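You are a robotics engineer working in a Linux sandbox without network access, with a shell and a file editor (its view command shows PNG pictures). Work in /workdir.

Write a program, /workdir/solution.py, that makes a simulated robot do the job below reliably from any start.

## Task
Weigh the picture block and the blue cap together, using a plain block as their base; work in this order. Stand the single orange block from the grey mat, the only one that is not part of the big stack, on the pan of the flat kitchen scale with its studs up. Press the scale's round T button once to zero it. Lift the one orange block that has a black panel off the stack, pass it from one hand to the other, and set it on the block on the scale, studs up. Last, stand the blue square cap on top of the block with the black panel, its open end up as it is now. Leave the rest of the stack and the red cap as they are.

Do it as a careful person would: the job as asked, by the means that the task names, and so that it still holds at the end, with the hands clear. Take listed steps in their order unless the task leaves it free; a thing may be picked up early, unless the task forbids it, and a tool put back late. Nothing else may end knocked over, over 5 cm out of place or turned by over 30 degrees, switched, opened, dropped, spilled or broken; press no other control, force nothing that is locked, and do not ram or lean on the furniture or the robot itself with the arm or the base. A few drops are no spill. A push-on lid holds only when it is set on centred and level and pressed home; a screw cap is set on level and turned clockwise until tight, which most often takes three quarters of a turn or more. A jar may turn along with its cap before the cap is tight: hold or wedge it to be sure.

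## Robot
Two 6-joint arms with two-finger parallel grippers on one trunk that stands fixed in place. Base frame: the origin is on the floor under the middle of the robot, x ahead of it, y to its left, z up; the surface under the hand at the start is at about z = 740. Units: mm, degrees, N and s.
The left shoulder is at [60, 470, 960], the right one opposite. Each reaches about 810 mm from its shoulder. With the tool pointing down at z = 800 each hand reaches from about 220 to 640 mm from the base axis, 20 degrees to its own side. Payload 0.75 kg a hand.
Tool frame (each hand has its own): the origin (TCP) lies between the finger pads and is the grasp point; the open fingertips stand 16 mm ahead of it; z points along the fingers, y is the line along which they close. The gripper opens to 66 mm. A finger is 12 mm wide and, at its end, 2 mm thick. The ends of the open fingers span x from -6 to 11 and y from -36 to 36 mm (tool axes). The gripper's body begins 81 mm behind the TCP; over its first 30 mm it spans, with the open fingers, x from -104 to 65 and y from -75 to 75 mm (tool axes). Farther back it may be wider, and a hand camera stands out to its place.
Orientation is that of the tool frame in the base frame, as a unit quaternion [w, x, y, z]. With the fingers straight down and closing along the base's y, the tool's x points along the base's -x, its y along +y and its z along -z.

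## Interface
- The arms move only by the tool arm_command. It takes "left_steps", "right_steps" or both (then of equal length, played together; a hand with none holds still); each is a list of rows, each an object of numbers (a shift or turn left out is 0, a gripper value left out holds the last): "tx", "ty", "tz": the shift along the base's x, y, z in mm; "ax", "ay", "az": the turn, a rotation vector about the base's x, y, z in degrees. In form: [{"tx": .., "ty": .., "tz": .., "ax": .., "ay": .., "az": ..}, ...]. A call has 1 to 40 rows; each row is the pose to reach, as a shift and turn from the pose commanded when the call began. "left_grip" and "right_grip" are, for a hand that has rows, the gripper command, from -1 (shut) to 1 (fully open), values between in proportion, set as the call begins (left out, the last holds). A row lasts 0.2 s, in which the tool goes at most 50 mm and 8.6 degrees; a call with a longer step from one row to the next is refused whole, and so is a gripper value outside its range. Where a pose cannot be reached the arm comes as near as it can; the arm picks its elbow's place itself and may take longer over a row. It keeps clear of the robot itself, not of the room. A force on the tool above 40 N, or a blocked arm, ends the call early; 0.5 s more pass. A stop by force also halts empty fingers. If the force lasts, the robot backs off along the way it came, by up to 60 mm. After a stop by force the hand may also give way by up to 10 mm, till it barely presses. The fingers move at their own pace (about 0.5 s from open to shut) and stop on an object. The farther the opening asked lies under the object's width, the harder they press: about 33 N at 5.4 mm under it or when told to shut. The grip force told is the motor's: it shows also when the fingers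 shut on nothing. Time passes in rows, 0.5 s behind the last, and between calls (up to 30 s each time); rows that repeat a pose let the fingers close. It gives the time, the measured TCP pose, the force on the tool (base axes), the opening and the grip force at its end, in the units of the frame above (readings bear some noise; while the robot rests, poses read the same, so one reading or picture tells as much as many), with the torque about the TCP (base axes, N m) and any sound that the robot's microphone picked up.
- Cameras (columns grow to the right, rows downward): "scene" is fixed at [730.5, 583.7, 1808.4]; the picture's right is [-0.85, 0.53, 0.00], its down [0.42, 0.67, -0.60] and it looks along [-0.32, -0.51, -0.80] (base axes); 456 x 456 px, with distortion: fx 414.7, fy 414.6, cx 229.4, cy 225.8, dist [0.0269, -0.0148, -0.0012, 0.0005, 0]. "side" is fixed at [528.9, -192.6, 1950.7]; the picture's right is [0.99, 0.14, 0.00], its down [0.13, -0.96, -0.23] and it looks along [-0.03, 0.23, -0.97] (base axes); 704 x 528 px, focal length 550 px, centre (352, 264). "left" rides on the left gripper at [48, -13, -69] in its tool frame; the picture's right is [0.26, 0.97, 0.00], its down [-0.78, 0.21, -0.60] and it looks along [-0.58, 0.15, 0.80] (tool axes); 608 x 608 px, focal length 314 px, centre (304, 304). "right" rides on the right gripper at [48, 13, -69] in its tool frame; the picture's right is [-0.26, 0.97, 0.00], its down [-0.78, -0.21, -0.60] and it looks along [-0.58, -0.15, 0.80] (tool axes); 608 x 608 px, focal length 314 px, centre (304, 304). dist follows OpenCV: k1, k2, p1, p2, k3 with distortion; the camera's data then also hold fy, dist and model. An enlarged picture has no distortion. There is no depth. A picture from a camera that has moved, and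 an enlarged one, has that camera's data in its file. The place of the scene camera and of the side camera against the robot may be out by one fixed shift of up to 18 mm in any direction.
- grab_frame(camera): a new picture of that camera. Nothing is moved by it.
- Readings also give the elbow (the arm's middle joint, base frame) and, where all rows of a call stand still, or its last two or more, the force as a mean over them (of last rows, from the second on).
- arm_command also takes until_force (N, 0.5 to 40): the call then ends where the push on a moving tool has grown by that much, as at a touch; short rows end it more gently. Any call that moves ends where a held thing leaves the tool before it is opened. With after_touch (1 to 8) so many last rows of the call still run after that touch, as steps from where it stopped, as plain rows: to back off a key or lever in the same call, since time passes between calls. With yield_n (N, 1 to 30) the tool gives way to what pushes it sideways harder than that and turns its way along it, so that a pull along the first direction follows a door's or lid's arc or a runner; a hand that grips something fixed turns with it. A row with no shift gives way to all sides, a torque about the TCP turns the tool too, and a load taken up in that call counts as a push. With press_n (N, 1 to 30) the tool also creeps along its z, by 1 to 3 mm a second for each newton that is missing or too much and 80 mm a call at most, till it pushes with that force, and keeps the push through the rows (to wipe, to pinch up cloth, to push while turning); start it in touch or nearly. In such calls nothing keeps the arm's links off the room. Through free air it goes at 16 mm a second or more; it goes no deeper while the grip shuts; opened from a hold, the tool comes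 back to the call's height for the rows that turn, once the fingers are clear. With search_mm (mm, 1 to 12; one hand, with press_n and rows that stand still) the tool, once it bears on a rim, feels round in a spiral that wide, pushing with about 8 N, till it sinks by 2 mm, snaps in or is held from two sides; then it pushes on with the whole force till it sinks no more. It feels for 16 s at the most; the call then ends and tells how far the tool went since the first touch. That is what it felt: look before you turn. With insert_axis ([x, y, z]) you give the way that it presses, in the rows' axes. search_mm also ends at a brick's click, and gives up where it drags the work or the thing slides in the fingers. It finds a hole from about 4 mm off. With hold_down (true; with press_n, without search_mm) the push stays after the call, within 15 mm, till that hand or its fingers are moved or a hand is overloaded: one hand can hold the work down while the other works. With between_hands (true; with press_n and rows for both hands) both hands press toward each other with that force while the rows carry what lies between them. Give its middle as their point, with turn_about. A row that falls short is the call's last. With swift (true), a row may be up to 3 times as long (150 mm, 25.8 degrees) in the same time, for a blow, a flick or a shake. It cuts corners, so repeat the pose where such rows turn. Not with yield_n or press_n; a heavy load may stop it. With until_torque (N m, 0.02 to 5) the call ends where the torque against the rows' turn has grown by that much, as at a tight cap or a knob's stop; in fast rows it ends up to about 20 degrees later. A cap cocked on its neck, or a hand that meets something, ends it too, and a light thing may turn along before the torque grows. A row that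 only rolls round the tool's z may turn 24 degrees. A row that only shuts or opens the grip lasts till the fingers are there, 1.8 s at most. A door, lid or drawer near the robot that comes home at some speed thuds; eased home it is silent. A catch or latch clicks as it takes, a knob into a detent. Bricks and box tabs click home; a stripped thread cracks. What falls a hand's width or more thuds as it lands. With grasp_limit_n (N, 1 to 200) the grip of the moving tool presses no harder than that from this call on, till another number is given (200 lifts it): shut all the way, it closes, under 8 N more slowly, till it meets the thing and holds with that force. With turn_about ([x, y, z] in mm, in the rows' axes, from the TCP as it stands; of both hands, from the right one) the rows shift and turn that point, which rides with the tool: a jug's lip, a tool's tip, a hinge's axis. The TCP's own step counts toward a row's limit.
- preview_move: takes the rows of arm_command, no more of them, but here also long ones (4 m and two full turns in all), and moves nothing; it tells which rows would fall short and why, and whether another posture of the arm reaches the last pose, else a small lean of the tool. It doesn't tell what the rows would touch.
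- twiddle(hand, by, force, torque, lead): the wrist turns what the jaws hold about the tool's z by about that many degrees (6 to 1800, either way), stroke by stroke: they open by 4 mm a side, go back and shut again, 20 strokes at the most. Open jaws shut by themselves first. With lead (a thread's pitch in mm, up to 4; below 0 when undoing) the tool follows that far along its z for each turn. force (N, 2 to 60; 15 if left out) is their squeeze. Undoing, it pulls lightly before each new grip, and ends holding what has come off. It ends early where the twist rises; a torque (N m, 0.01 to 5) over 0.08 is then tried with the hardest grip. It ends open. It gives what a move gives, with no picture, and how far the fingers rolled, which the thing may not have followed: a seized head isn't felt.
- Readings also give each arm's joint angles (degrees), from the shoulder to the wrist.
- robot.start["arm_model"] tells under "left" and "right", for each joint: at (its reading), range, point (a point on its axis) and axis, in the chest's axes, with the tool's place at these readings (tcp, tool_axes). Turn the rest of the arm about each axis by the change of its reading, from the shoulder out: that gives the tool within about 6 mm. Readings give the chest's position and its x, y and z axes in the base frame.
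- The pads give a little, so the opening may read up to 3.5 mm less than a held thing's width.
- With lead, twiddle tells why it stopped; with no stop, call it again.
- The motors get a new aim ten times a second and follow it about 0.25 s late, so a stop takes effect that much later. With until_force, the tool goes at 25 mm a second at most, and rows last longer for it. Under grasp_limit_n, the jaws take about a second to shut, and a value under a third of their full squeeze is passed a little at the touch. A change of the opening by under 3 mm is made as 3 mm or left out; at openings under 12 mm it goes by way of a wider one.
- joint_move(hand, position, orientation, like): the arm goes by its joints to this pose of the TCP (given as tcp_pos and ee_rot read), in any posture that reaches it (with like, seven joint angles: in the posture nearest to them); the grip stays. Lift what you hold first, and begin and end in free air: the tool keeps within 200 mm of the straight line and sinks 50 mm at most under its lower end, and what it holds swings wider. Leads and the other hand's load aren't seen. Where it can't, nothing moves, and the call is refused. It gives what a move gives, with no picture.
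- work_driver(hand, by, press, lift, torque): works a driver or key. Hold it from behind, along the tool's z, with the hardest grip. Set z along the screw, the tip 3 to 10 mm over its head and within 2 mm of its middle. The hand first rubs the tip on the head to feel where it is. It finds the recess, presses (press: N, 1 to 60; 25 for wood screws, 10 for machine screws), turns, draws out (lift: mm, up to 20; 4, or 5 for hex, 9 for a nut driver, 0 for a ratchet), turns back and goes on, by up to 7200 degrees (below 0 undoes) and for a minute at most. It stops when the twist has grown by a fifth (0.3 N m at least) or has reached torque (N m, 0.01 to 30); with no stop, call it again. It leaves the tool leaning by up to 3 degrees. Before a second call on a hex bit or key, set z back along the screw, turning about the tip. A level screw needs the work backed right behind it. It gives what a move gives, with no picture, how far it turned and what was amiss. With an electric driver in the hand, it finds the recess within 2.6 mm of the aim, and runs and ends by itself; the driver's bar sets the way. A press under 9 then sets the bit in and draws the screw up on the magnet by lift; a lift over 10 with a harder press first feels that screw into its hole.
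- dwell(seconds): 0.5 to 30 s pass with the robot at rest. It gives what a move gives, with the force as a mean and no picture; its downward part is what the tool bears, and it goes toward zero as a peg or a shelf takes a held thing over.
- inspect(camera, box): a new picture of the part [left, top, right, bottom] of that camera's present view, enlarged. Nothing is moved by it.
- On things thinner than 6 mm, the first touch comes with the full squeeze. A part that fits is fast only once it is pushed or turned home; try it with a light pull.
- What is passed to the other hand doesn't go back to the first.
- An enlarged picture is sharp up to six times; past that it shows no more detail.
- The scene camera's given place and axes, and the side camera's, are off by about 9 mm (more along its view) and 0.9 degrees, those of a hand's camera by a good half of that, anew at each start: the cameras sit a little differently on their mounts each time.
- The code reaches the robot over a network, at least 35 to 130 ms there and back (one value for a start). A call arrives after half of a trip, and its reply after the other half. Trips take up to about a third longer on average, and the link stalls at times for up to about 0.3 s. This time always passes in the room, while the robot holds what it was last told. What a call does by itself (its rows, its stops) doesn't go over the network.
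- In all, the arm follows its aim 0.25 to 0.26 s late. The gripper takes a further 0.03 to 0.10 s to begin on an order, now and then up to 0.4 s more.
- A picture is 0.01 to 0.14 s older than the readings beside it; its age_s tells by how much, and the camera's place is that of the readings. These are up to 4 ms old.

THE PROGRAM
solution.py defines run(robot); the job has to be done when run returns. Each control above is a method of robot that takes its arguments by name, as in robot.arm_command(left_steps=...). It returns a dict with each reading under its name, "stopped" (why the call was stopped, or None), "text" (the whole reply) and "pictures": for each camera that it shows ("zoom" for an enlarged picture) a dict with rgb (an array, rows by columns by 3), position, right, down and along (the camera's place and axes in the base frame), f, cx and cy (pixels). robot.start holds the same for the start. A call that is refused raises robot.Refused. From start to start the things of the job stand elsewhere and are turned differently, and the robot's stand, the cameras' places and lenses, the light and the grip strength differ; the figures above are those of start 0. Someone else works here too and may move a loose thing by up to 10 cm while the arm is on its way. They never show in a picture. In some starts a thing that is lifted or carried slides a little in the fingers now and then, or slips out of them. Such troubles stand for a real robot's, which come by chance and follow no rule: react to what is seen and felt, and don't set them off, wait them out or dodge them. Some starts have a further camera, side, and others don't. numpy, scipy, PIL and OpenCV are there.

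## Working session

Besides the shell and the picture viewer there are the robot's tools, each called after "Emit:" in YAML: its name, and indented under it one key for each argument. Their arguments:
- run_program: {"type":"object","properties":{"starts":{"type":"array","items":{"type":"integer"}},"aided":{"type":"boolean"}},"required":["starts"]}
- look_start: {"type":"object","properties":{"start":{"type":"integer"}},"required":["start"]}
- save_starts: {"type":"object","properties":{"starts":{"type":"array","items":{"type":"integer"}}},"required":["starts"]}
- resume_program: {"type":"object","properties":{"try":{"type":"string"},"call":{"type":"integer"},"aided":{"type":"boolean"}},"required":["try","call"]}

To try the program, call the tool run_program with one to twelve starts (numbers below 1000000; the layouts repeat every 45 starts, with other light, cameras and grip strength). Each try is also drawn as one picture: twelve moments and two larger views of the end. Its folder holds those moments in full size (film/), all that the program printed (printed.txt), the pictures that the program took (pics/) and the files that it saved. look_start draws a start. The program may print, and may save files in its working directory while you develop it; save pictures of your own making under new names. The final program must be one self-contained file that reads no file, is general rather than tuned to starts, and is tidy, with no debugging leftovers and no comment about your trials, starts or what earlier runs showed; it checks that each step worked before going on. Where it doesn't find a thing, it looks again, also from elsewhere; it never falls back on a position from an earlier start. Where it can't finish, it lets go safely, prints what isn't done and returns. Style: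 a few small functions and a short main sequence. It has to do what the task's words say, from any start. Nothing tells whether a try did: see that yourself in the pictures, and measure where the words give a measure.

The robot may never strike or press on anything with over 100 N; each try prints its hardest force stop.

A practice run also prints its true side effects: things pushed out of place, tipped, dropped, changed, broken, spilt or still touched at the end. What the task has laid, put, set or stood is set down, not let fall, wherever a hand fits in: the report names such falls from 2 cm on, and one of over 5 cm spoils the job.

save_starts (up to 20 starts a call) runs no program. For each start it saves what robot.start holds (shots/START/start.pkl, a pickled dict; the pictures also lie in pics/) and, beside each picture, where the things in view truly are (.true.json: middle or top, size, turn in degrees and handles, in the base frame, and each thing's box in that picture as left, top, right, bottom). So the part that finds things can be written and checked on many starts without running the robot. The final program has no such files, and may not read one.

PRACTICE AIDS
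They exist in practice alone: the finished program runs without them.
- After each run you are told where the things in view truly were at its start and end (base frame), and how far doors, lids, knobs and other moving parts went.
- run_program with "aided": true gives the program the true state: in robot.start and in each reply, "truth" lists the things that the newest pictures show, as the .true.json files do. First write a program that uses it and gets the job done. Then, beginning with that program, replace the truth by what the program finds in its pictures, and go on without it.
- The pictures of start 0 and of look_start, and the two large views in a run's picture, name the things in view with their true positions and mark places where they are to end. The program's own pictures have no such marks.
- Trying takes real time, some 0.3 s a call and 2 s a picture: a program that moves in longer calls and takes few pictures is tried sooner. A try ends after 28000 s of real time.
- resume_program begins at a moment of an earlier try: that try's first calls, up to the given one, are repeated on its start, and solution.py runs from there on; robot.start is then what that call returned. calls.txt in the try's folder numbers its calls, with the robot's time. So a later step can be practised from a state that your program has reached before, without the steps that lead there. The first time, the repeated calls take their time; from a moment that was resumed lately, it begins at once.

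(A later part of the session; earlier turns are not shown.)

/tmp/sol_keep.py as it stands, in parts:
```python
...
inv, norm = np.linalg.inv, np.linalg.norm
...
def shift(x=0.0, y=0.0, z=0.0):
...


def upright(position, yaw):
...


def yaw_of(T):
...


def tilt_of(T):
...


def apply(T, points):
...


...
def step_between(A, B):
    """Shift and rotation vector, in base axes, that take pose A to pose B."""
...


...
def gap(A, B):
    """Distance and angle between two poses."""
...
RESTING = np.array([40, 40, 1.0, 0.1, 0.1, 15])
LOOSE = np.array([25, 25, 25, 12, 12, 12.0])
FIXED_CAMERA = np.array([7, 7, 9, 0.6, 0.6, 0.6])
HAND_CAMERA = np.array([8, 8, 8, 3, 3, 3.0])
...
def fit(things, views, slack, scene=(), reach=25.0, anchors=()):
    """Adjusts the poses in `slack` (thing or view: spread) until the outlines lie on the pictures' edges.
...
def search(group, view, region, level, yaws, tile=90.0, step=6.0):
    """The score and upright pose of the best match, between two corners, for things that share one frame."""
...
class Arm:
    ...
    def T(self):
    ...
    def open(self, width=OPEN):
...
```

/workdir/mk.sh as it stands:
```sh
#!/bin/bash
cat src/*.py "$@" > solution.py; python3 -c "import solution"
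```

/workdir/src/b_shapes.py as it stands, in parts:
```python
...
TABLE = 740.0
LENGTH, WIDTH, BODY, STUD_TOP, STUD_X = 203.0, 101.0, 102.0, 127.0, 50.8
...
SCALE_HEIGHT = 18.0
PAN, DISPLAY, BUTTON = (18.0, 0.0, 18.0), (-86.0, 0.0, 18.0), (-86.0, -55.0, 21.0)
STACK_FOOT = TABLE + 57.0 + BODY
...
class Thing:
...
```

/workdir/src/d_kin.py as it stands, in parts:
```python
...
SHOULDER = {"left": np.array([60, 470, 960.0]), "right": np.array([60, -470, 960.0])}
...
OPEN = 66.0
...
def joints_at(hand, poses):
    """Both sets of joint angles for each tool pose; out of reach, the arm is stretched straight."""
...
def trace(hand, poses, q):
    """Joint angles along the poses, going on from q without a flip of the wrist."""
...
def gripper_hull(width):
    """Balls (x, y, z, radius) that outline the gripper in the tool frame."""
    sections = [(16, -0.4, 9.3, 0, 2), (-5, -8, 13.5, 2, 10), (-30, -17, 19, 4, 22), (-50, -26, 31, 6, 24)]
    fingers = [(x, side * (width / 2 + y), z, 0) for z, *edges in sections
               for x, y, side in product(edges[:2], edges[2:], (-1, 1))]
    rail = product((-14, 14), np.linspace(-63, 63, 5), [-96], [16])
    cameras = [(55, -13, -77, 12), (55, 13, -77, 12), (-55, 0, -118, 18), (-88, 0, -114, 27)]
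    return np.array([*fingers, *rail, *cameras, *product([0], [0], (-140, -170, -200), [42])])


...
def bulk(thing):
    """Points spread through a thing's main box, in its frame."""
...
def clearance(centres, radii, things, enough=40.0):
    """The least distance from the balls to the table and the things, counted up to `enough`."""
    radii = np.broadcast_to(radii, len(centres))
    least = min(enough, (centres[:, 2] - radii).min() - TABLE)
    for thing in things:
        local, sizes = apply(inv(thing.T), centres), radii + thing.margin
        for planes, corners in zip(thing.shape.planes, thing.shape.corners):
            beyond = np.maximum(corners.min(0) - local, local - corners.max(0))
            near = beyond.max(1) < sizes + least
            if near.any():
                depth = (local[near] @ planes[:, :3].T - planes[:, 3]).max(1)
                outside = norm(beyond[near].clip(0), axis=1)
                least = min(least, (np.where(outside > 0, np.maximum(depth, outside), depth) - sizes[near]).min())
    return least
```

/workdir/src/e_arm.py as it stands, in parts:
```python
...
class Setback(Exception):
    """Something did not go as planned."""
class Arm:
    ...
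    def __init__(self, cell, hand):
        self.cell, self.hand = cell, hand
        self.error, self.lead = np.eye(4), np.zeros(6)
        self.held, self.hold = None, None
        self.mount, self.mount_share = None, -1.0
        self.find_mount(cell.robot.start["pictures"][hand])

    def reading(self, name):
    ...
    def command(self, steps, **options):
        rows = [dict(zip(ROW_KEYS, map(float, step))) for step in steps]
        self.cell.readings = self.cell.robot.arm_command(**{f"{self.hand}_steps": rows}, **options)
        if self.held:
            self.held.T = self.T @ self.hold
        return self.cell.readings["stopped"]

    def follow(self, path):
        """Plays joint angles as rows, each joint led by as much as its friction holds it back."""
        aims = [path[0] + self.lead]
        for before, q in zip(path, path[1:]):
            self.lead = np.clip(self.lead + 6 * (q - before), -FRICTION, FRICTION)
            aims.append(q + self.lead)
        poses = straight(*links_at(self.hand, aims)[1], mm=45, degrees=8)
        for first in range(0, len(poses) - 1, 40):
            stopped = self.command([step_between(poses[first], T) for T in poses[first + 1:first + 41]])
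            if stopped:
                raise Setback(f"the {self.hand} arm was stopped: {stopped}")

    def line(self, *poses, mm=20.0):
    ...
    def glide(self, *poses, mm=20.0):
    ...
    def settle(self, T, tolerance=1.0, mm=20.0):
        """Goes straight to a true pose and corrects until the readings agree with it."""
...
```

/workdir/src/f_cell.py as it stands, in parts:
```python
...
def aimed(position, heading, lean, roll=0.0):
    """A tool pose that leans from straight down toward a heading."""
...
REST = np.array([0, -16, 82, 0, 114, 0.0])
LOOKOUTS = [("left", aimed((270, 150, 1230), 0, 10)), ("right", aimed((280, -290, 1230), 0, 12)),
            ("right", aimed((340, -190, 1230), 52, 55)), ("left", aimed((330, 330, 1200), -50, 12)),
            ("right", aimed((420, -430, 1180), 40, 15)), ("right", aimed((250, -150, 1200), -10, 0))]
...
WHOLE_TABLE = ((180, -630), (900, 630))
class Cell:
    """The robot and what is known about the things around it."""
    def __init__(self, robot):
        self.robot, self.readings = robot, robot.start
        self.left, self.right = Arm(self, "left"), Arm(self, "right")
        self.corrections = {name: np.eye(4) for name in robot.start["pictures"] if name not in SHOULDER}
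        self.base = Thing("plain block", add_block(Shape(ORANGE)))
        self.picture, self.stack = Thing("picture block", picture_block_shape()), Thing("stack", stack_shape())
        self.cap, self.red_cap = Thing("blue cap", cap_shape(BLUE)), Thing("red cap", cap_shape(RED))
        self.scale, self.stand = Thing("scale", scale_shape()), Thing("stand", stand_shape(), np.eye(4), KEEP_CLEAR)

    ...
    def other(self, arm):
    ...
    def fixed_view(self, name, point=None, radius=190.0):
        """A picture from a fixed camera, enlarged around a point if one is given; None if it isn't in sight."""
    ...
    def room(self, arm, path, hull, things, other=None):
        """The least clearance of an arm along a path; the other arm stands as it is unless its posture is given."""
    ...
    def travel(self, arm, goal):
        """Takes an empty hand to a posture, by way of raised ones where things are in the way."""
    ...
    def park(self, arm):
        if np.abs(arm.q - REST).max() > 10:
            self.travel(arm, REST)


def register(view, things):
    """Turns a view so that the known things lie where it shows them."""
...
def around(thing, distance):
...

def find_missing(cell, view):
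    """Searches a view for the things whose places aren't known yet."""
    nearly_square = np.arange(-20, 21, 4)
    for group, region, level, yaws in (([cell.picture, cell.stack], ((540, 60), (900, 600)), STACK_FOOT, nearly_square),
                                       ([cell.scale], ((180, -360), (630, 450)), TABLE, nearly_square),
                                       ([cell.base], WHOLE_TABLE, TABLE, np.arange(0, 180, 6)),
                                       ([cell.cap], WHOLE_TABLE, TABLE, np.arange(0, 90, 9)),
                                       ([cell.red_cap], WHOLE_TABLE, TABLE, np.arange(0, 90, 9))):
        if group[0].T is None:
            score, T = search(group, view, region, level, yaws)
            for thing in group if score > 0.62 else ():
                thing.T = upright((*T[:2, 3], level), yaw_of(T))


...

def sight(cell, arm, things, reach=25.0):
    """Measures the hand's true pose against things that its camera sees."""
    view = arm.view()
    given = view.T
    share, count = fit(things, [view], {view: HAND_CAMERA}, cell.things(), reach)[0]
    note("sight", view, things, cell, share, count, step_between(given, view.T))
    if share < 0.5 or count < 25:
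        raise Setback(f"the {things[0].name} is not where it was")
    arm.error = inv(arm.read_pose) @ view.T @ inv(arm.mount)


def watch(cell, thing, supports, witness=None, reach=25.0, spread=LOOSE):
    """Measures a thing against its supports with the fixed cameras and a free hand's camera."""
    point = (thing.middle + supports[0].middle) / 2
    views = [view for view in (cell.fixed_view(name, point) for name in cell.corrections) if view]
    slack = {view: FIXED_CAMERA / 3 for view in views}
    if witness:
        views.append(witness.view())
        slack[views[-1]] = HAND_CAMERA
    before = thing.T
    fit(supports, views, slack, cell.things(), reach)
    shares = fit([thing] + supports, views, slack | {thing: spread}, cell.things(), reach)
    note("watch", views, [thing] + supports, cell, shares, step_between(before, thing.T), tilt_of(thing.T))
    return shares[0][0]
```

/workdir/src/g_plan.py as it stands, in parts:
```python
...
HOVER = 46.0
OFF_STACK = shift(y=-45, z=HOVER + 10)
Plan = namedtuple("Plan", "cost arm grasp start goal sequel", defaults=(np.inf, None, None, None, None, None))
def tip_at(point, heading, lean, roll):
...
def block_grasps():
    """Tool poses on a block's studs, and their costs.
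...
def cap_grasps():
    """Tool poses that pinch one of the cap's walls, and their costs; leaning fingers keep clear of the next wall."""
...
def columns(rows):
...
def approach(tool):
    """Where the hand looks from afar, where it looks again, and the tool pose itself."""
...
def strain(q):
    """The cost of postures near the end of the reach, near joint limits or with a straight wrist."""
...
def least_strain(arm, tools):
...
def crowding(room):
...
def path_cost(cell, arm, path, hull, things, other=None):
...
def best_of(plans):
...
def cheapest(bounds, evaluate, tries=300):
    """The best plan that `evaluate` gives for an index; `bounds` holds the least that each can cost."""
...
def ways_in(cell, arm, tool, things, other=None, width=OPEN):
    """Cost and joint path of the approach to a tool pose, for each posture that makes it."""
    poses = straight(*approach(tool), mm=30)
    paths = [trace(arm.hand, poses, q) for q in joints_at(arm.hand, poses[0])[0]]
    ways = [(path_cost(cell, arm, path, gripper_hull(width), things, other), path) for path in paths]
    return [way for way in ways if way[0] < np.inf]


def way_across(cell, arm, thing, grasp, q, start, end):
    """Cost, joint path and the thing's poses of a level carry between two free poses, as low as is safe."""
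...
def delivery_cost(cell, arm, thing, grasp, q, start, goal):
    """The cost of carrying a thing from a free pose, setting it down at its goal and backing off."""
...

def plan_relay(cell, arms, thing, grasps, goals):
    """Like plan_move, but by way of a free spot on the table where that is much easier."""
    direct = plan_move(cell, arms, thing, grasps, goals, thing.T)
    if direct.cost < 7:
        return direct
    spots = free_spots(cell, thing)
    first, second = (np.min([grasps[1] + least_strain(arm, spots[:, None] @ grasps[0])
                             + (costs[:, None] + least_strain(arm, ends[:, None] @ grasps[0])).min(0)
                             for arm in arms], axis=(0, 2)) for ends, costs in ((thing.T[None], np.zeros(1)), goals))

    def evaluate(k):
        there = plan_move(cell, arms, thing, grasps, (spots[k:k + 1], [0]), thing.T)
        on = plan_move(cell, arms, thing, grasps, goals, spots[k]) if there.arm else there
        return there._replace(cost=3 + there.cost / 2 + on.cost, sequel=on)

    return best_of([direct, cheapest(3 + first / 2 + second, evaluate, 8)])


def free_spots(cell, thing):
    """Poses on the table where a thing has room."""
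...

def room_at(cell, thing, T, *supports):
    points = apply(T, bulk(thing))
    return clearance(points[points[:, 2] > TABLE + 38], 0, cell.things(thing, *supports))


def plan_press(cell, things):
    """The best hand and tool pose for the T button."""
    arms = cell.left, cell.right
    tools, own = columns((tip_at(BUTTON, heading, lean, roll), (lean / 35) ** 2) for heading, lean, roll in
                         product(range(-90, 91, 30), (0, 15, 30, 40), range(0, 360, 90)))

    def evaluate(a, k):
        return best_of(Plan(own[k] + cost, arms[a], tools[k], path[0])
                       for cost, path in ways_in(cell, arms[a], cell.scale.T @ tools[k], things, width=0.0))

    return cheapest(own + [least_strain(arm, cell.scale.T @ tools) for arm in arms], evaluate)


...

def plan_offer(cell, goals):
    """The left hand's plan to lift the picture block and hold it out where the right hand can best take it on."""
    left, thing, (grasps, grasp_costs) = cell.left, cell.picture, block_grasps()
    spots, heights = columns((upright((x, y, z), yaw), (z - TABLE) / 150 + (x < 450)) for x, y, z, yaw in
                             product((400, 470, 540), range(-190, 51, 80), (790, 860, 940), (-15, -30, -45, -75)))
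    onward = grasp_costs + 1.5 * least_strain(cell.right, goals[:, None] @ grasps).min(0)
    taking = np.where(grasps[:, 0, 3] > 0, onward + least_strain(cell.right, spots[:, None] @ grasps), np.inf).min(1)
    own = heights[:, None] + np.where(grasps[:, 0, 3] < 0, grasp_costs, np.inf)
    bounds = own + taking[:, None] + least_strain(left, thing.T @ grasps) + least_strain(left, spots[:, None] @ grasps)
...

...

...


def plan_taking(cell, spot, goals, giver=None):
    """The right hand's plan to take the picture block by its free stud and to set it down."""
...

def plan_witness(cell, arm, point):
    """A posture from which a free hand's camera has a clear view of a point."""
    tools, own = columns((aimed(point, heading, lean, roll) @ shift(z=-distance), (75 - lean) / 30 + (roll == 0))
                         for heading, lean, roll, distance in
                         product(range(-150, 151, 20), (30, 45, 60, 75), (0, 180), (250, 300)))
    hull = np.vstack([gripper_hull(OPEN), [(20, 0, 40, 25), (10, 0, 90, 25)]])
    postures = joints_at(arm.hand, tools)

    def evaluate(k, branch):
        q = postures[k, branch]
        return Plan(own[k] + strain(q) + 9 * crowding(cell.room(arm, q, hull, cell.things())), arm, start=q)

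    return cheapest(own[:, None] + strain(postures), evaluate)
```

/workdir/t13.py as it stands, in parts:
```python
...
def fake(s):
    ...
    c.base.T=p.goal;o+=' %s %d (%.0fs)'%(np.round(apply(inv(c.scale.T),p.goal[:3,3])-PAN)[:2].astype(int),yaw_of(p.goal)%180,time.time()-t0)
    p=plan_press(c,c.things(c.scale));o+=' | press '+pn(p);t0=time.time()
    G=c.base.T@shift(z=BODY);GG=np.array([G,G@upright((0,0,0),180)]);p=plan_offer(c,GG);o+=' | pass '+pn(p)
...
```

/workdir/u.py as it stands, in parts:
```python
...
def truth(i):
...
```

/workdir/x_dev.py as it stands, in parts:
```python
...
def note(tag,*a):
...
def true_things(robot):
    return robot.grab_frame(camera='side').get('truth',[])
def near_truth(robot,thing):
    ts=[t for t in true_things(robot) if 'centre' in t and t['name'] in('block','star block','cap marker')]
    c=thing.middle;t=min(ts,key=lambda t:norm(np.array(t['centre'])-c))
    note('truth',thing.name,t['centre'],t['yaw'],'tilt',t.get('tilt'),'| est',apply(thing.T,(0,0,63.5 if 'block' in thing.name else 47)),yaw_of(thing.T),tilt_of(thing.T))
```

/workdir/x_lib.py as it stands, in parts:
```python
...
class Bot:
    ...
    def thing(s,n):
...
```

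View /workdir/v/a.png

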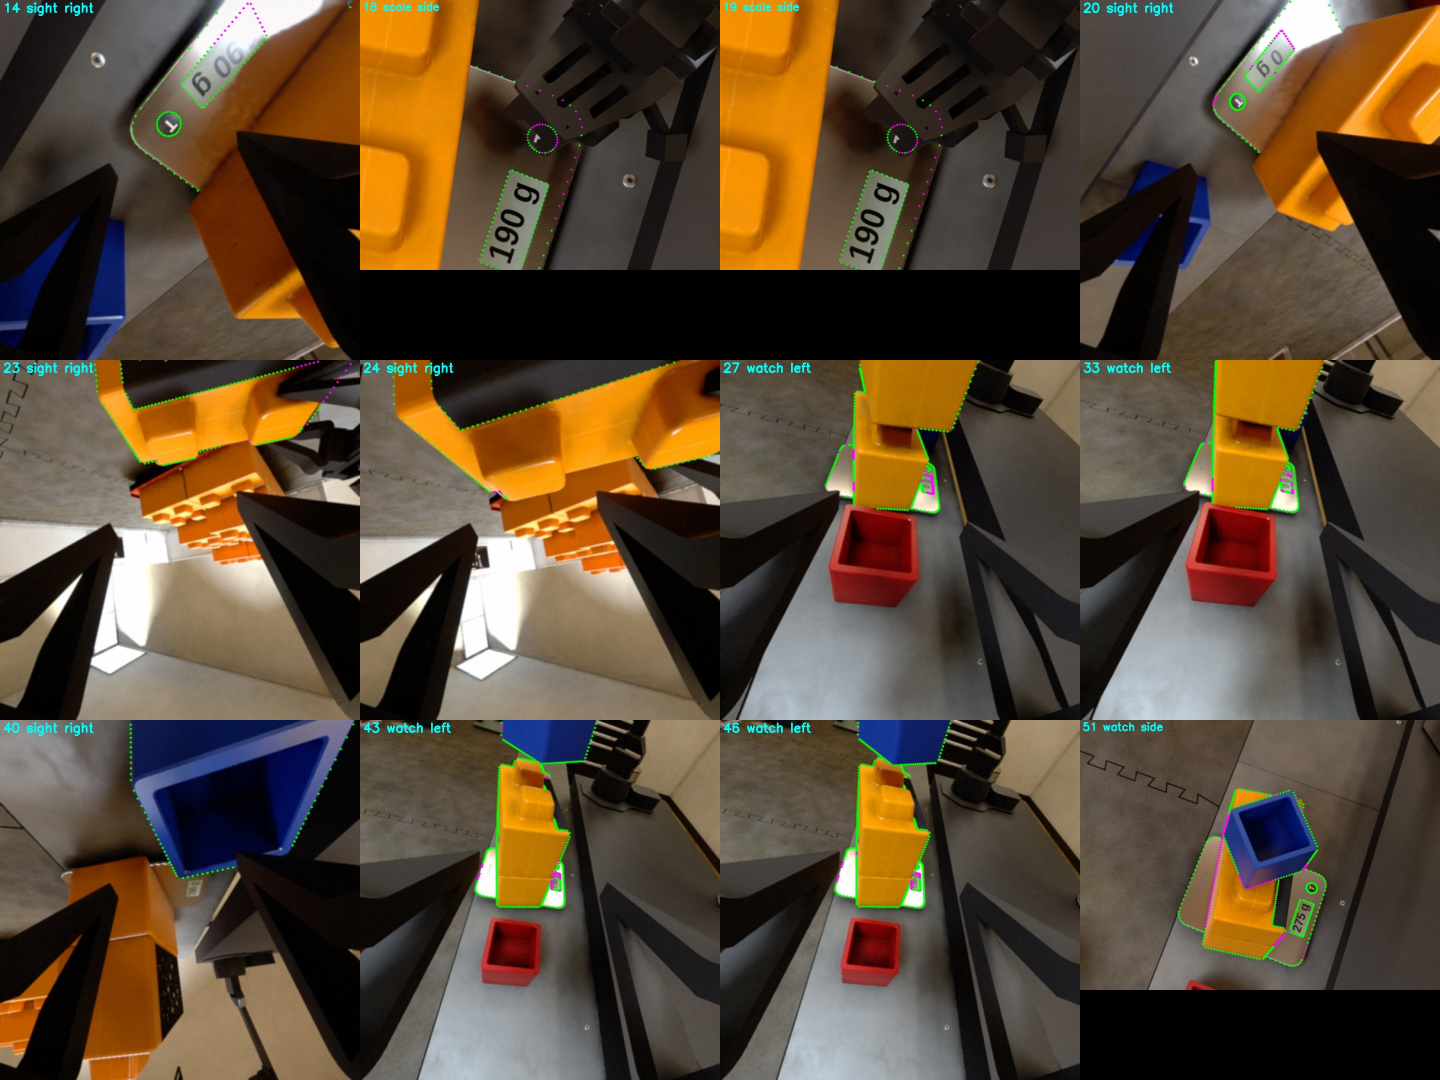

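```bash
cd /workdir && python3 - <<'E'
s=open('src/d_kin.py').read()
s=s.replace("side * (width / 2 + y), z, 0) for","side * (width / 2 + y), z, 0.5) for")
s=s.replace("radii + thing.margin\n","radii + thing.margin * (radii > 0)\n")
s=s.replace('''    """The least distance from the balls to the table and the things, counted up to `enough`."""''','''    """The least distance from balls to the table and the things, up to `enough`; mere points need no margin."""''')
open('src/d_kin.py','w').write(s)
s=open('src/g_plan.py').read()
a=s.index('def plan_press');b=s.index('def plan_offer')
s=s[:a]+'''def press_options(cell):
    """The easier ways of pressing the T button with shut fingers, each with the room that the hand takes up."""
    tools, own = columns((tip_at(BUTTON, heading, lean, roll), (lean / 35) ** 2) for heading, lean, roll in
                         product(range(-120, 121, 30), (5, 15, 25, 35), range(0, 360, 30)))
    things, hull, options = cell.things(cell.scale, cell.base), gripper_hull(0.0), []
    for arm in (cell.left, cell.right):
        for k in np.flatnonzero(least_strain(arm, cell.scale.T @ tools) < 3):
            tool = cell.scale.T @ tools[k]
            balls = np.vstack([apply(T, hull[:, :3]) for T in approach(tool)]), np.tile(hull[:, 3], 3)
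            cost = own[k] + least_strain(arm, tool) + crowding(clearance(*balls, things) + FINGER_SLACK)
            options.append((Plan(cost, arm, tools[k]), balls))
    return sorted(options, key=lambda option: option[0].cost)


def press_costs(cell, options, base):
    block = [Thing("plain block", cell.base.shape, base)]
    return np.array([plan.cost + crowding(clearance(*balls, block, table=False)) for plan, balls in options])


'''+s[b:]
open('/tmp/g.py','w').write(s)
E
cat > t17.py <<'E'
from t13 import *
for s in (12,3,6,1,25):
    cell=fake(s)
    tools, own = columns((tip_at(BUTTON, heading, lean, roll), (lean / 35) ** 2) for heading, lean, roll in product(range(-120, 121, 30), (5, 15, 25, 35), range(0, 360, 30)))
    names=list(product(range(-120, 121, 30), (5, 15, 25, 35), range(0, 360, 30)))
    hull=gripper_hull(0.0)
    for x,yaw in ((0,90),(0,110),(15,90),(15,110),(15,120)):
        cell.base.T=cell.scale.T@upright(np.add(PAN,(x,0,0)),yaw)
        R=[]
        for arm in (cell.left,cell.right):
            ls=least_strain(arm,cell.scale.T@tools)
            for k in np.flatnonzero(ls<3):
                tool=cell.scale.T@tools[k]
                P,r=np.vstack([apply(T, hull[:, :3]) for T in approach(tool)]), np.tile(hull[:, 3], 3)
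                m=P[:,2]>775
                a,b=clearance(P[m],r[m],[cell.stand]),clearance(P[m],r[m],cell.things(cell.stand,cell.scale))
                R.append((own[k]+ls[k]+crowding(a+4)+crowding(b),arm.hand[0],names[k],round(a),round(b)))
        R.sort();print(s,x,yaw,[('%.1f'%r[0],*r[1:]) for r in R[:2]])
E
python3 t17.py
```

```text
12 0 90 [('inf', 'l', (-120, 5, 0), -10, -4), ('inf', 'l', (-120, 5, 30), -10, -12)]
12 0 110 [('226.7', 'r', (120, 5, 300), -3, 1), ('226.8', 'l', (120, 5, 300), -3, 1)]
12 15 90 [('147.2', 'r', (120, 5, 300), -3, 3), ('147.2', 'l', (-120, 5, 60), -3, 3)]
12 15 110 [('5.8', 'r', (120, 25, 300), 4, 10), ('6.4', 'r', (120, 35, 300), 6, 8)]
12 15 120 [('3.9', 'r', (120, 35, 300), 6, 18), ('4.6', 'r', (120, 25, 300), 4, 18)]
3 0 90 [('3.2', 'r', (-30, 15, 150), 7, 14), ('3.3', 'r', (30, 15, 210), 7, 14)]
3 0 110 [('1.8', 'r', (60, 15, 240), 12, 22), ('1.9', 'r', (90, 15, 300), 15, 15)]
3 15 90 [('1.6', 'r', (0, 5, 180), 18, 15), ('1.7', 'r', (-30, 5, 150), 18, 14)]
3 15 110 [('1.0', 'r', (60, 5, 240), 20, 23), ('1.0', 'r', (30, 5, 210), 18, 25)]
3 15 120 [('0.9', 'r', (60, 5, 240), 20, 26), ('0.9', 'r', (90, 5, 270), 23, 23)]
6 0 90 [('3.2', 'r', (-30, 15, 150), 7, 14), ('3.4', 'r', (30, 15, 210), 7, 14)]
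6 0 110 [('2.3', 'r', (30, 5, 210), 18, 11), ('2.4', 'r', (0, 5, 180), 18, 11)]
6 15 90 [('1.6', 'r', (0, 5, 180), 18, 15), ('1.7', 'r', (-30, 5, 150), 18, 14)]
6 15 110 [('1.0', 'r', (0, 5, 180), 18, 24), ('1.0', 'r', (-30, 5, 150), 18, 22)]
6 15 120 [('1.0', 'r', (0, 5, 180), 18, 24), ('1.0', 'r', (-30, 5, 150), 18, 23)]
1 0 90 [('3.2', 'l', (30, 15, 210), 7, 14), ('3.4', 'l', (-30, 15, 150), 7, 14)]
1 0 110 [('1.5', 'l', (60, 15, 240), 12, 22), ('1.7', 'l', (30, 5, 150), 13, 16)]
1 15 90 [('1.6', 'l', (0, 5, 180), 18, 15), ('1.7', 'l', (30, 5, 210), 18, 14)]
1 15 110 [('0.9', 'l', (60, 5, 240), 20, 23), ('1.0', 'l', (30, 5, 210), 18, 25)]
1 15 120 [('0.9', 'l', (60, 5, 240), 20, 26), ('0.9', 'l', (90, 5, 270), 23, 23)]
25 0 90 [('1.4', 'l', (0, 15, 30), 25, 17), ('1.5', 'l', (0, 15, 60), 21, 17)]
25 0 110 [('1.1', 'l', (30, 5, 150), 40, 16), ('1.2', 'l', (0, 15, 60), 21, 24)]
25 15 90 [('1.0', 'l', (0, 15, 330), 25, 26), ('1.1', 'l', (0, 15, 60), 21, 27)]
25 15 110 [('0.7', 'l', (-30, 5, 90), 40, 27), ('0.7', 'l', (0, 5, 120), 40, 26)]
25 15 120 [('0.7', 'l', (0, 5, 120), 40, 26), ('0.7', 'l', (90, 5, 210), 40, 23)]
```

```bash
cd /workdir && python3 -c "
from u import *
print(truth(0)['pan'])"; python3 - <<'E'
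s=open('/workdir/src/g_plan.py').read()
a=s.index('def plan_press');b=s.index('def plan_offer')
s=s[:a]+'''def press_options(cell):
    """Ways to press the T button with shut fingers, the easiest first, each with the balls that the hand sweeps."""
    tools, own = columns((tip_at(BUTTON, heading, lean, roll), (lean / 35) ** 2) for heading, lean, roll in
                         product(range(-120, 121, 30), (5, 15, 25, 35), range(0, 360, 30)))
    things, hull, options = cell.things(cell.scale, cell.base), gripper_hull(0.0), []
    for arm in (cell.left, cell.right):
        costs = own + least_strain(arm, cell.scale.T @ tools)
        for tool, cost in zip(tools[costs < 4], costs[costs < 4]):
            balls = np.vstack([apply(T, hull[:, :3]) for T in approach(cell.scale.T @ tool)]), np.tile(hull[:, 3], 3)
            options.append((Plan(cost + crowding(clearance(*balls, things)), arm, tool), balls))
    return sorted(options, key=lambda option: option[0].cost)[:100]


def press_costs(options, base):
    return np.array([plan.cost + crowding(clearance(*balls, [base])) for plan, balls in options])


def plan_press(cell):
    """The best hand and tool pose for the T button."""
    options = press_options(cell)
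    costs = press_costs(options, cell.base)

    def evaluate(k):
        plan = options[k][0]
        ways = ways_in(cell, plan.arm, cell.scale.T @ plan.grasp, cell.things(cell.scale), width=0.0)
        return best_of(plan._replace(cost=costs[k] + cost, start=path[0]) for cost, path in ways)

    return cheapest(costs, evaluate)


def base_goals(cell):
    """Poses of the plain block on the pan, costed by how well the button and the block's top can then be reached."""
    (grasps, grasp_costs), options, goals = block_grasps(), press_options(cell), []
    for x, y, yaw in product((0, 10, 18), (-15, 0, 15), range(70, 121, 10)):
        T = cell.scale.T @ upright(np.add(PAN, (x, y, 0)), yaw)
        cost = (x / 20) ** 2 + (y / 15) ** 2 + ((yaw - 90) / 40) ** 2
        cost += crowding(room_at(cell, cell.base, T, cell.scale))
        cost += press_costs(options, Thing("block", cell.base.shape, T)).min(initial=50)
        cost += (grasp_costs + least_strain(cell.right, T @ shift(z=BODY) @ grasps)).min() / 2
        goals += [(T, cost), (T @ upright((0, 0, 0), 180), cost)]
    goals, costs = columns(goals)
    return goals, costs - costs.min()


'''+s[b:]
a=s.index('def plan_witness')
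s=s[:a]+'''def plan_witness(cell, arm, point):
    """A posture from which a free hand's camera has a clear view of a point."""
    tools, own = columns((aimed(point, heading, lean, 180) @ shift(x=85, z=-distance), (90 - lean) / 30)
                         for heading, lean, distance in product(range(-150, 151, 15), (45, 60, 75, 90), (200, 260)))
    hull = np.vstack([gripper_hull(OPEN), [(20, 0, 40, 25), (0, 0, 70, 25)]])
    postures = joints_at(arm.hand, tools)

    def evaluate(k, branch):
        q = postures[k, branch]
        return Plan(own[k] + strain(q) + 9 * crowding(cell.room(arm, q, hull, cell.things())), arm, start=q)

    return cheapest(own[:, None] + strain(postures), evaluate)


'''
open('/workdir/src/g_plan.py','w').write(s)
s=open('/workdir/t13.py').read()
s=s.replace("plan_press(c,c.things(c.scale))","plan_press(c)")
open('/workdir/t13.py','w').write(s)
E
(OMP_NUM_THREADS=1 python3 t13.py 0 15 > /tmp/a.txt &  OMP_NUM_THREADS=1 python3 t13.py 15 30 > /tmp/b.txt; wait); cat /tmp/a.txt /tmp/b.txt | cut -c1-170
```

```text
{'name': 'scale pan', 'top': [398.0, -30.0, 758.0], 'size': [146.0, 140.0], 'yaw': -90.0}
 0 base 3.3 r a70u [10  0] 99 (1s) | press 2.0 r a5u | pass 7.1 l a70u [ 470 -110  940] -29 2.4 r s45d (3s) | cap 3.3 r s30u (1s)
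 1 base 6.2 r s30u via [ 325. -120.] 0 2.3 l s30u [ 0 15] 119 (4s) | press 1.9 l a5u | pass 13.0 l a70d [540  50 790] -75 7.3 r s60u (6s) | cap 2.9 l a30u (1s)
 2 base 3.7 r s45d [10  0] 119 (1s) | press 2.0 l a5u | pass 7.8 l a70u [ 470 -110  790] -29 4.3 r s45d (0s) | cap 5.7 r s0 via (6s)
 3 base 2.0 r s15u [10  0] 109 (1s) | press 2.2 r a5u | pass 7.2 l a70u [540 -30 860] -29 3.3 r s45d (3s) | cap 2.3 r s30d (1s)
 4 base 1.1 r s15d [10  0] 109 (1s) | press 2.2 r a5u | pass 7.0 l a70u [470  50 860] -29 3.2 r s45d (2s) | cap 2.2 r s30u (2s)
 5 base 2.5 r s45u [10  0] 100 (1s) | press 2.2 l a5u | pass 8.7 l a70u [ 470 -110  860] -15 3.5 r s45d (1s) | cap 6.5 r a0 via (9s)
 6 base 1.6 r s15d [10  0] 109 (1s) | press 2.2 r a5u | pass 6.9 l a70u [470  50 860] -29 3.1 r s45d (2s) | cap 2.2 r a30d (1s)
 7 base 4.8 r a70d [0 0] 89 (1s) | press 2.6 l a15d | pass 9.2 l a70d [ 470 -110  790] -75 3.5 r a70u (0s) | cap 2.6 l s30u (1s)
 8 base 2.3 r s30d [10  0] 109 (1s) | press 2.0 r a5u | pass 7.1 l a70u [ 470 -110  940] -29 2.4 r s45d (3s) | cap 3.1 r s30u (1s)
 9 base 2.2 r s30d [10  0] 109 (1s) | press 2.2 r a5u | pass 6.8 l a70u [ 470 -110  940] -29 2.4 r s45d (3s) | cap 3.4 r s30d (1s)
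10 base 2.7 r s45u [10  0] 119 (1s) | press 2.0 l a5u | pass 8.1 l a70u [ 470 -110  860] -29 4.1 r s45d (2s) | cap 5.0 l s45u (0s)
11 base 3.9 r a70u [18  0] 89 (1s) | press 2.4 l a5u | pass 9.9 l a70u [470 -30 860] -75 3.6 r a70u (0s) | cap 5.6 r a0 via (9s)
12 base 4.3 r s45d [18 15] 119 (1s) | press 10.1 r s35d | pass 7.5 l a70u [ 540 -110  860] -29 2.7 r s45d (2s) | cap 3.9 r s45u (1s)
13 base 6.8 r a70d [10  0] 89 (1s) | press 2.2 l s15 | pass 9.6 l a70d [ 470 -110  860] -75 3.5 r a70u (1s) | cap 6.1 r s15u via (9s)
14 base 1.6 r s0 [10  0] 109 (1s) | press 2.2 r a5u | pass 7.9 l a70u [470  50 860] -29 3.1 r s45d (2s) | cap 2.5 r s30d (2s)
15 base 1.4 r s15u [10  0] 100 (1s) | press 2.0 r a5u | pass 7.1 l a70u [ 470 -110  940] -29 2.4 r s45d (3s) | cap 3.4 r a30d (1s)
16 base 3.0 r s60u [10  0] 119 (1s) | press 1.9 l a5u | pass 8.9 l a70u [470 -30 790] -29 5.4 r s60d (1s) | cap 2.6 l a30u (1s)
17 base 1.3 r s15u [10  0] 109 (1s) | press 2.2 r a5u | pass 8.2 l a70u [540 -30 860] -29 3.3 r s45d (2s) | cap 2.9 r s30d (1s)
18 base 2.8 r a70u [10  0] 100 (1s) | press 2.1 r a5u | pass 7.2 l a70u [ 470 -110  940] -29 2.6 r s45d (3s) | cap 3.6 r a45u (1s)
19 base 2.6 r s45u [0 0] 109 (1s) | press 2.6 l s5u | pass 10.4 l a70u [ 470 -110  790] -29 5.3 r s60d (3s) | cap 5.9 r a0 via (6s)
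20 base 3.0 r s45d [10  0] 109 (1s) | press 2.1 l s5 | pass 8.2 l a70u [ 470 -110  860] -15 3.2 r s45d (2s) | cap 6.2 r s0 via (6s)
21 base 4.3 r a70d [10  0] 99 (1s) | press 2.8 l a5u | pass 7.2 l a70u [ 470 -110  790] -15 3.1 r s45d (1s) | cap 6.2 r s45u (1s)
22 base 2.4 r s30d [10  0] 109 (1s) | press 2.3 l a5u | pass 6.7 l a70u [ 470 -110  790] -29 2.9 r s45d (0s) | cap 6.7 r s0 via (6s)
23 base 1.4 r s0 [10  0] 109 (1s) | press 2.2 r a5u | pass 7.0 l a70u [470  50 860] -29 3.2 r s45d (2s) | cap 2.2 r a30u (2s)
24 base 5.0 r s60u [18  0] 119 (1s) | press 2.1 l a5 | pass 7.9 l a70u [ 540 -110  790] -29 3.1 r s45d (1s) | cap 5.3 l s45u (1s)
25 base 5.6 r s30d via [400.  40.] -90 1.2 l s15d [18  0] 69 (2s) | press 3.6 l a5d | pass 14.0 l a70d [470 -30 790] -75 7.1 r a70u (0s) | cap 1.8 l s15d (1s)
26 base 1.3 r s15u [10  0] 100 (1s) | press 2.0 r a5u | pass 7.1 l a70u [ 470 -110  940] -29 2.4 r s45d (3s) | cap 3.1 r s30d (1s)
27 base 2.6 r s45u [10  0] 99 (1s) | press 2.3 r a5u | pass 7.6 l a70u [ 470 -190  790] -45 2.9 r s45d (1s) | cap 5.4 r s45d (0s)
28 base 2.6 r s45u [0 0] 109 (1s) | press 2.6 l s5u | pass 10.3 l a70u [ 470 -110  790] -29 5.3 r s60d (3s) | cap 5.9 r s0 via (7s)
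29 base 2.7 r s45u [10  0] 109 (1s) | press 2.1 l s5 | pass 8.5 l a70u [ 470 -110  860] -29 3.7 r s45d (1s) | cap 6.7 r s15d via (9s)
```

```bash
cd /workdir && python3 - <<'E'
s=open('src/e_arm.py').read()
s=s.replace('''        if self.held:
            self.held.T = self.T @ self.hold
        return self.cell.readings["stopped"]
''','''        self.cell.clicks += "click" in self.cell.readings["text"]
        stopped = self.cell.readings["stopped"]
        if self.held:
            self.held.T = self.T @ self.hold
            if self.width < self.held_width - 5 or "left the tool" in (stopped or ""):
                lost, self.held = self.held, None
                raise Setback(f"the {lost.name} slipped out of the {self.hand} hand")
        if stopped:
            self.lead = np.zeros(6)
            raise Setback(f"the {self.hand} arm was stopped: {stopped}")
''')
s=s.replace('''            stopped = self.command([step_between(poses[first], T) for T in poses[first + 1:first + 41]])
            if stopped:
                raise Setback(f"the {self.hand} arm was stopped: {stopped}")
''','''            self.command([step_between(poses[first], T) for T in poses[first + 1:first + 41]])
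''')
s=s.replace("self.held, self.hold = None, None","self.held, self.hold, self.held_width = None, None, 0.0")
open('src/e_arm.py','w').write(s)

s=open('src/f_cell.py').read()
s=s.replace("self.robot, self.readings = robot, robot.start\n","self.robot, self.readings, self.clicks, self.tried = robot, robot.start, 0, []\n")
s=s.replace("        if np.abs(arm.q - REST).max() > 10:","        if np.abs(arm.q - REST).max() > 10 and not arm.held:")
a=s.index('def find_missing');b=s.index('def sight')
s=s[:a]+'''def places(cell, thing):
    """Where a thing may stand: regions, levels and yaws."""
    nearly_square = np.arange(-20, 21, 4)
    if thing is cell.scale:
        return [(((180, -360), (630, 450)), TABLE, nearly_square)]
    if thing is cell.picture and cell.stack.T is None:
        return [(((540, 60), (900, 600)), STACK_FOOT, nearly_square)]
    yaws = {cell.base: np.arange(0, 180, 6), cell.picture: np.arange(0, 360, 6)}.get(thing, np.arange(0, 90, 9))
    supports = {cell.base: [(cell.scale, SCALE_HEIGHT)], cell.cap: [(cell.picture, STUD_TOP)],
                cell.picture: [(cell.stack, 0), (cell.stack, 25), (cell.base, BODY), (cell.base, STUD_TOP)]}
    return [(WHOLE_TABLE, TABLE, yaws)] + [(around(support, 90), support.T[2, 3] + height, yaws)
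                                           for support, height in supports.get(thing, []) if cell.surveyed
                                           and support.T is not None]


def room_at(cell, thing, T, *supports):
    points = apply(T, bulk(thing))
    return clearance(points[points[:, 2] > T[2, 3] + 38], 0, cell.things(thing, *supports))


def find_missing(cell, view):
    """Searches a view for the things whose places aren't known."""
    for thing in (cell.picture, cell.scale, cell.base, cell.cap, cell.red_cap):
        group = [thing, cell.stack] if thing is cell.picture and cell.stack.T is None else [thing]
        best = 0.62
        for region, level, yaws in places(cell, thing) if thing.T is None else ():
            score, T = search(group, view, region, level, yaws)
            if score > best and room_at(cell, thing, T, *group) > -20:
                best = score
                for member in group:
                    member.T = upright((*T[:2, 3], level), yaw_of(T))


def fit_map(cell, views, given):
    """Fits the things and the views to one another and keeps the corrections of the fixed cameras."""
    things = cell.things(cell.stand, cell.stack, cell.left.held, cell.right.held)
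    slack = {thing: RESTING * (5, 5, 1, 1, 1, 1) for thing in things}
    slack |= {view: HAND_CAMERA if view.camera in SHOULDER else FIXED_CAMERA for view in views}
    for reach in (35, 12):
        shares = fit(things, views, slack, cell.things(), reach, zip(views, given))
        if not cell.surveyed:
            cell.stack.T = cell.picture.T
    note("map", views, things, cell, shares, [t.T[:3, 3] for t in things])
    for view, T in zip(views, given):
        if view.camera in cell.corrections:
            cell.corrections[view.camera] = view.T @ inv(T) @ cell.corrections[view.camera]


def forget_moved(cell, views):
    """Forgets the places of things that the views don't show there any more."""
    for thing in cell.things(cell.stand, cell.stack, cell.left.held, cell.right.held):
        share = fit([thing], views, {thing: RESTING}, cell.things(), 10)[0][0]
        note("still there?", thing, share)
        if share < 0.6:
            thing.T = None


def survey(cell):
    """Finds all things with the fixed cameras and from the hands' lookouts, as many as it takes."""
    cell.park(cell.left)
    cell.park(cell.right)
    views = [cell.fixed_view(name) for name in sorted(cell.corrections, reverse=True)]
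    given = [view.T for view in views]
    forget_moved(cell, views)
    for view in views:
        if not cell.surveyed:
            register(view, cell.things(cell.stand, cell.stack))
        find_missing(cell, view)
    for number, (hand, T) in enumerate(LOOKOUTS):
        arm = getattr(cell, hand)
        if (number < 2 or len(cell.things()) < 7) and not arm.held:
            cell.travel(arm, trace(hand, [T], REST)[0])
            views.append(arm.view())
            given.append(views[-1].T)
            register(views[-1], cell.things(cell.stand, cell.stack))
            find_missing(cell, views[-1])
            cell.park(arm)
    missing = [thing.name for thing in (cell.base, cell.picture, cell.cap, cell.scale) if thing.T is None]
    if missing:
        raise Setback("not found: " + ", ".join(missing))
    fit_map(cell, views, given)
    cell.surveyed = True


'''+s[b:]
s=s.replace("self.clicks, self.tried = robot, robot.start, 0, []\n","self.clicks, self.tried = robot, robot.start, 0, []\n        self.surveyed = False\n")
a=s.index('def watch')
s=s[:a]+'''def watch(cell, thing, supports, witness=None, spread=LOOSE):
    """Measures a thing against its supports with the fixed cameras and a free hand's camera."""
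    point = np.mean([each.middle for each in [thing, *supports[:1]]], 0)
    views = [view for view in (cell.fixed_view(name, point) for name in cell.corrections) if view]
    slack = {view: FIXED_CAMERA / 3 for view in views if supports}
    if witness:
        views.append(witness.view())
        slack[views[-1]] = HAND_CAMERA
    before = thing.T
    fit(supports, views, slack, cell.things(), 30)
    shares = fit([thing] + supports, views, slack | {thing: spread}, cell.things(), 35)
    note("watch", views, [thing] + supports, cell, shares, step_between(before, thing.T), tilt_of(thing.T))
    for each, (share, _) in zip([thing] + supports[:1], shares):
        if share < 0.4:
            thing.T = before
            raise Setback(f"the {each.name} is not seen where it should be")


'''
open('src/f_cell.py','w').write(s)

s=open('src/g_plan.py').read()
a=s.index('def room_at');b=s.index('def press_options')
s=s[:a]+s[b:]
s=s.replace('''    ways = [(path_cost(cell, arm, path, gripper_hull(width), things, other), path) for path in paths]
''','''    failed = 2 * sum(max(gap(tool, T)) < 12 for T in cell.tried)
    ways = [(failed + path_cost(cell, arm, path, gripper_hull(width), things, other), path) for path in paths]
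''')
s=s.replace('''def plan_relay(''','''def plan_delivery(cell, arm, goals):
    """The best goal for the thing that a hand holds."""
    (goals, costs), grasp = goals, inv(arm.hold)

    def evaluate(k):
        return Plan(costs[k] + delivery_cost(cell, arm, arm.held, grasp, arm.q, arm.held.T, goals[k]), arm, goal=goals[k])

    return cheapest(costs + 1.5 * least_strain(arm, goals @ grasp), evaluate, 30)


def plan_relay(''')
open('src/g_plan.py','w').write(s)
E
cat > src/h_steps.py <<'E'
# ---------------------------------------------------------------- handling things

STUD_GRIP = 52.0


def reach(cell, plan, things):
    """Brings the hand to just before a pose on the first of the things, looking twice on the way."""
    if not plan.arm:
        raise Setback(f"no hand can get at the {things[0].name}")
    arm = plan.arm
    arm.error = np.eye(4)
    cell.tried.append(things[0].T @ plan.grasp)
    cell.travel(arm, plan.start)
    for span, tolerance in ((30, 2), (12, 1)):
        sight(cell, arm, things, span)
        arm.settle(approach(things[0].T @ plan.grasp)[1], tolerance)


def take(cell, plan, thing, *landmarks):
    """Grips a thing as planned."""
    arm = plan.arm
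    note("plan", thing, plan.cost, arm and arm.hand, plan.start, arm and plan.goal[:3, 3], bool(plan.sequel))
    reach(cell, plan, [thing, *landmarks])
    arm.settle(thing.T @ plan.grasp, 1.5, mm=10)
    hold = inv(arm.T) @ thing.T
    miss = step_between(thing.T @ plan.grasp, arm.T)
    arm.open(0.0)
    note("gripped", arm.width, arm.reading("grasp_force"), miss, step_between(thing.T @ plan.grasp, arm.T))
    if abs(arm.width - (7 if thing is cell.cap else STUD_GRIP)) > 4:
        raise Setback(f"the fingers missed the {thing.name}")
    arm.held, arm.hold, arm.held_width = thing, hold, arm.width


def carry(cell, arm, end):
    thing, grasp = arm.held, inv(arm.hold)
    cost, _, route = way_across(cell, arm, thing, grasp, arm.q, thing.T, end)
    note("carry", cost, [T[:3, 3] for T in route[1:3]])
    arm.glide(*(T @ grasp for T in route[1:]))


def release(arm):
    """Opens the hand and backs it out the way it came in."""
    arm.open()
    arm.glide(*approach(arm.T)[1::-1])


def post_witness(cell, arm, point):
    """Brings a free hand to where its camera sees a point."""
    plan = plan_witness(cell, arm, point)
    note("witness", plan.cost, plan.start)
    if plan.arm:
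        arm.error = np.eye(4)
        cell.travel(arm, plan.start)
    return plan.arm


def line_up(cell, arm, target, supports, witness):
    """Moves the held thing until it is seen at the target."""
    thing = arm.held
    for _ in range(4):
        watch(cell, thing, supports, witness)
        near_truth(cell.robot, thing)
        arm.hold = inv(arm.T) @ thing.T
        distance, angle = gap(thing.T, target)
        if distance < 2.5 and angle < 1.5:
            return
        arm.settle(target @ inv(arm.hold))


def set_down(cell, arm, goal, supports):
    """Carries the held thing to its goal and lets go once it is seen to stand there."""
    thing = arm.held
    carry(cell, arm, shift(z=HOVER) @ goal)
    witness = post_witness(cell, cell.other(arm), goal[:3, 3]) if supports else None
    line_up(cell, arm, shift(z=HOVER - 10) @ goal, supports, witness)
    arm.glide(shift(z=-5) @ goal @ inv(arm.hold), mm=6)
    note("down", step_between(goal, thing.T), arm.reading("wrist_force"))
    watch(cell, thing, supports, witness)
    near_truth(cell.robot, thing)
    if thing.T[2, 3] - goal[2, 3] > 8:
        raise Setback(f"the {thing.name} does not sit down")
    release(arm)
    thing.T = upright((*thing.T[:2, 3], goal[2, 3]), yaw_of(thing.T))
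    watch(cell, thing, supports, witness, RESTING)
    near_truth(cell.robot, thing)
    cell.park(cell.other(arm))
    cell.park(arm)


def stands_on(thing, goals):
    return min(norm(goal[:3, 3] - thing.T[:3, 3]) for goal in goals) < 10


def move(cell, arms, thing, grasps, goals, supports):
    """Moves a thing to one of its goals, by way of the table if no one hand reaches both places."""
    for _ in range(3):
        holder = next((arm for arm in arms if arm.held), None)
        if holder:
            plan = plan_delivery(cell, holder, goals)
            if not plan.arm:
                put_aside(cell, holder)
                continue
        elif stands_on(thing, goals[0]):
            return
        else:
            plan = plan_relay(cell, arms, thing, grasps, goals)
            take(cell, plan, thing)
            plan.arm.glide(shift(z=HOVER) @ plan.arm.T, mm=12)
        set_down(cell, plan.arm, plan.goal, [] if plan.sequel else supports)
    if not stands_on(thing, goals[0]):
        raise Setback(f"the {thing.name} does not stand where it should")


def put_aside(cell, arm):
    """Sets what a hand holds on a free spot of the table."""
    spots = free_spots(cell, arm.held)
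    plan = plan_delivery(cell, arm, (spots, norm(spots[:, :3, 3] - arm.held.T[:3, 3], axis=1) / 100))
    if not plan.arm:
        raise Setback(f"there is no room for the {arm.held.name}")
    set_down(cell, arm, plan.goal, [])


def back_off(cell):
    """Takes both hands clear of things after a setback; what they hold stays in them."""
    for arm in sorted((cell.left, cell.right), key=lambda arm: arm.held is not None):
        if arm.held:
            arm.glide(shift(z=30) @ arm.T, mm=10)
        elif np.abs(arm.q - REST).max() > 10:
            arm.open()
            if cell.room(arm, arm.q, gripper_hull(OPEN), cell.things()) < 35:
                release(arm)
            cell.park(arm)


# ---------------------------------------------------------------- the job

def stand_base(cell):
    move(cell, [cell.left, cell.right], cell.base, block_grasps(), base_goals(cell), [cell.scale])


def zero_scale(cell):
    """Presses the T button, a little deeper each time, until it clicks."""
    if cell.zeroed:
        return
    plan = plan_press(cell)
    note("plan", plan.cost, plan.start)
    if plan.arm:
        plan.arm.open(0.0)
    reach(cell, plan, [cell.scale])
    arm, tool, clicks = plan.arm, cell.scale.T @ plan.grasp, cell.clicks
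    arm.settle(shift(z=16) @ tool, mm=10)
    arm.glide(shift(z=6) @ tool, mm=5)
    for _ in range(8):
        cell.zeroed = cell.clicks > clicks
        note("press", step_between(tool, arm.T), arm.reading("wrist_force"), cell.zeroed)
        if cell.zeroed:
            break
        arm.glide(shift(z=-3) @ arm.T, mm=5)
    arm.glide(shift(z=20) @ arm.T, *approach(tool)[1::-1])
    sight(cell, arm, [cell.scale])
    cell.park(arm)
    arm.open()
    if not cell.zeroed:
        raise Setback("the T button did not click")


def picture_goals(cell):
    return columns((cell.base.T @ upright((0, 0, BODY), yaw), 0) for yaw in (0, 180))


def pass_picture(cell):
    """The left hand lifts the picture block and the right hand takes it over."""
    left, right, thing, goals = cell.left, cell.right, cell.picture, picture_goals(cell)[0]
    if not left.held and not right.held:
        offer = plan_offer(cell, goals)
        take(cell, offer, thing, cell.stack)
        clear = thing.T @ OFF_STACK
        left.glide(shift(z=36) @ left.T, mm=8)
        left.glide(clear @ inv(left.hold))
        carry(cell, left, offer.goal)
        near_truth(cell.robot, thing)
    if left.held:
        take(cell, plan_taking(cell, thing.T, goals), thing)
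        release(left)
        cell.park(left)


def stand_picture(cell):
    move(cell, [cell.right], cell.picture, block_grasps(), picture_goals(cell), [cell.base, cell.scale])


def stand_cap(cell):
    goals = columns((cell.picture.T @ upright((0, 0, STUD_TOP), yaw), 0) for yaw in range(0, 360, 15))
    move(cell, [cell.left, cell.right], cell.cap, cap_grasps(), goals, [cell.picture, cell.base, cell.scale])


def attempt(cell, step):
    """Runs a step; after a setback it backs off, looks at everything afresh and tries again."""
    cell.tried = []
    for number in range(5):
        try:
            if number:
                back_off(cell)
            if number or not cell.surveyed:
                survey(cell)
            step(cell)
            return True
        except (Setback, cell.robot.Refused) as setback:
            note("SETBACK", setback, true_brief(cell.robot))
            print(setback)
    return False


def run(robot):
    cell = Cell(robot)
    CELL[0] = cell
    for step in (stand_base, zero_scale, pass_picture, stand_picture, stand_cap):
        note("STEP", step.__name__)
        if not attempt(cell, step):
            print("not done:", step.__name__)
            return
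E
sed -i 's/        self.surveyed = False/        self.surveyed = self.zeroed = False/' src/f_cell.py
cat >> x_dev.py <<'E'
def true_brief(robot):
    return [(t['name'],t['centre'],t['yaw'],t.get('tilt')) for t in true_things(robot) if 'centre' in t and t['name'] in('block','star block','cap marker','scale')]
E
python3 - <<'E'
s=open('/workdir/x_dev.py').read()
s=s.replace("""    return robot.grab_frame(camera='side').get('truth',[])""","""    if 'truth' not in robot.start: return []
    return robot.grab_frame(camera='side' if 'side' in robot.start['pictures'] else 'scene').get('truth',[])""")
s=s.replace("""    c=thing.middle;""","""    if not ts: return
    c=thing.middle;""")
open('/workdir/x_dev.py','w').write(s)
E
./mk.sh x_dev.py
```

```text
(no output)
```

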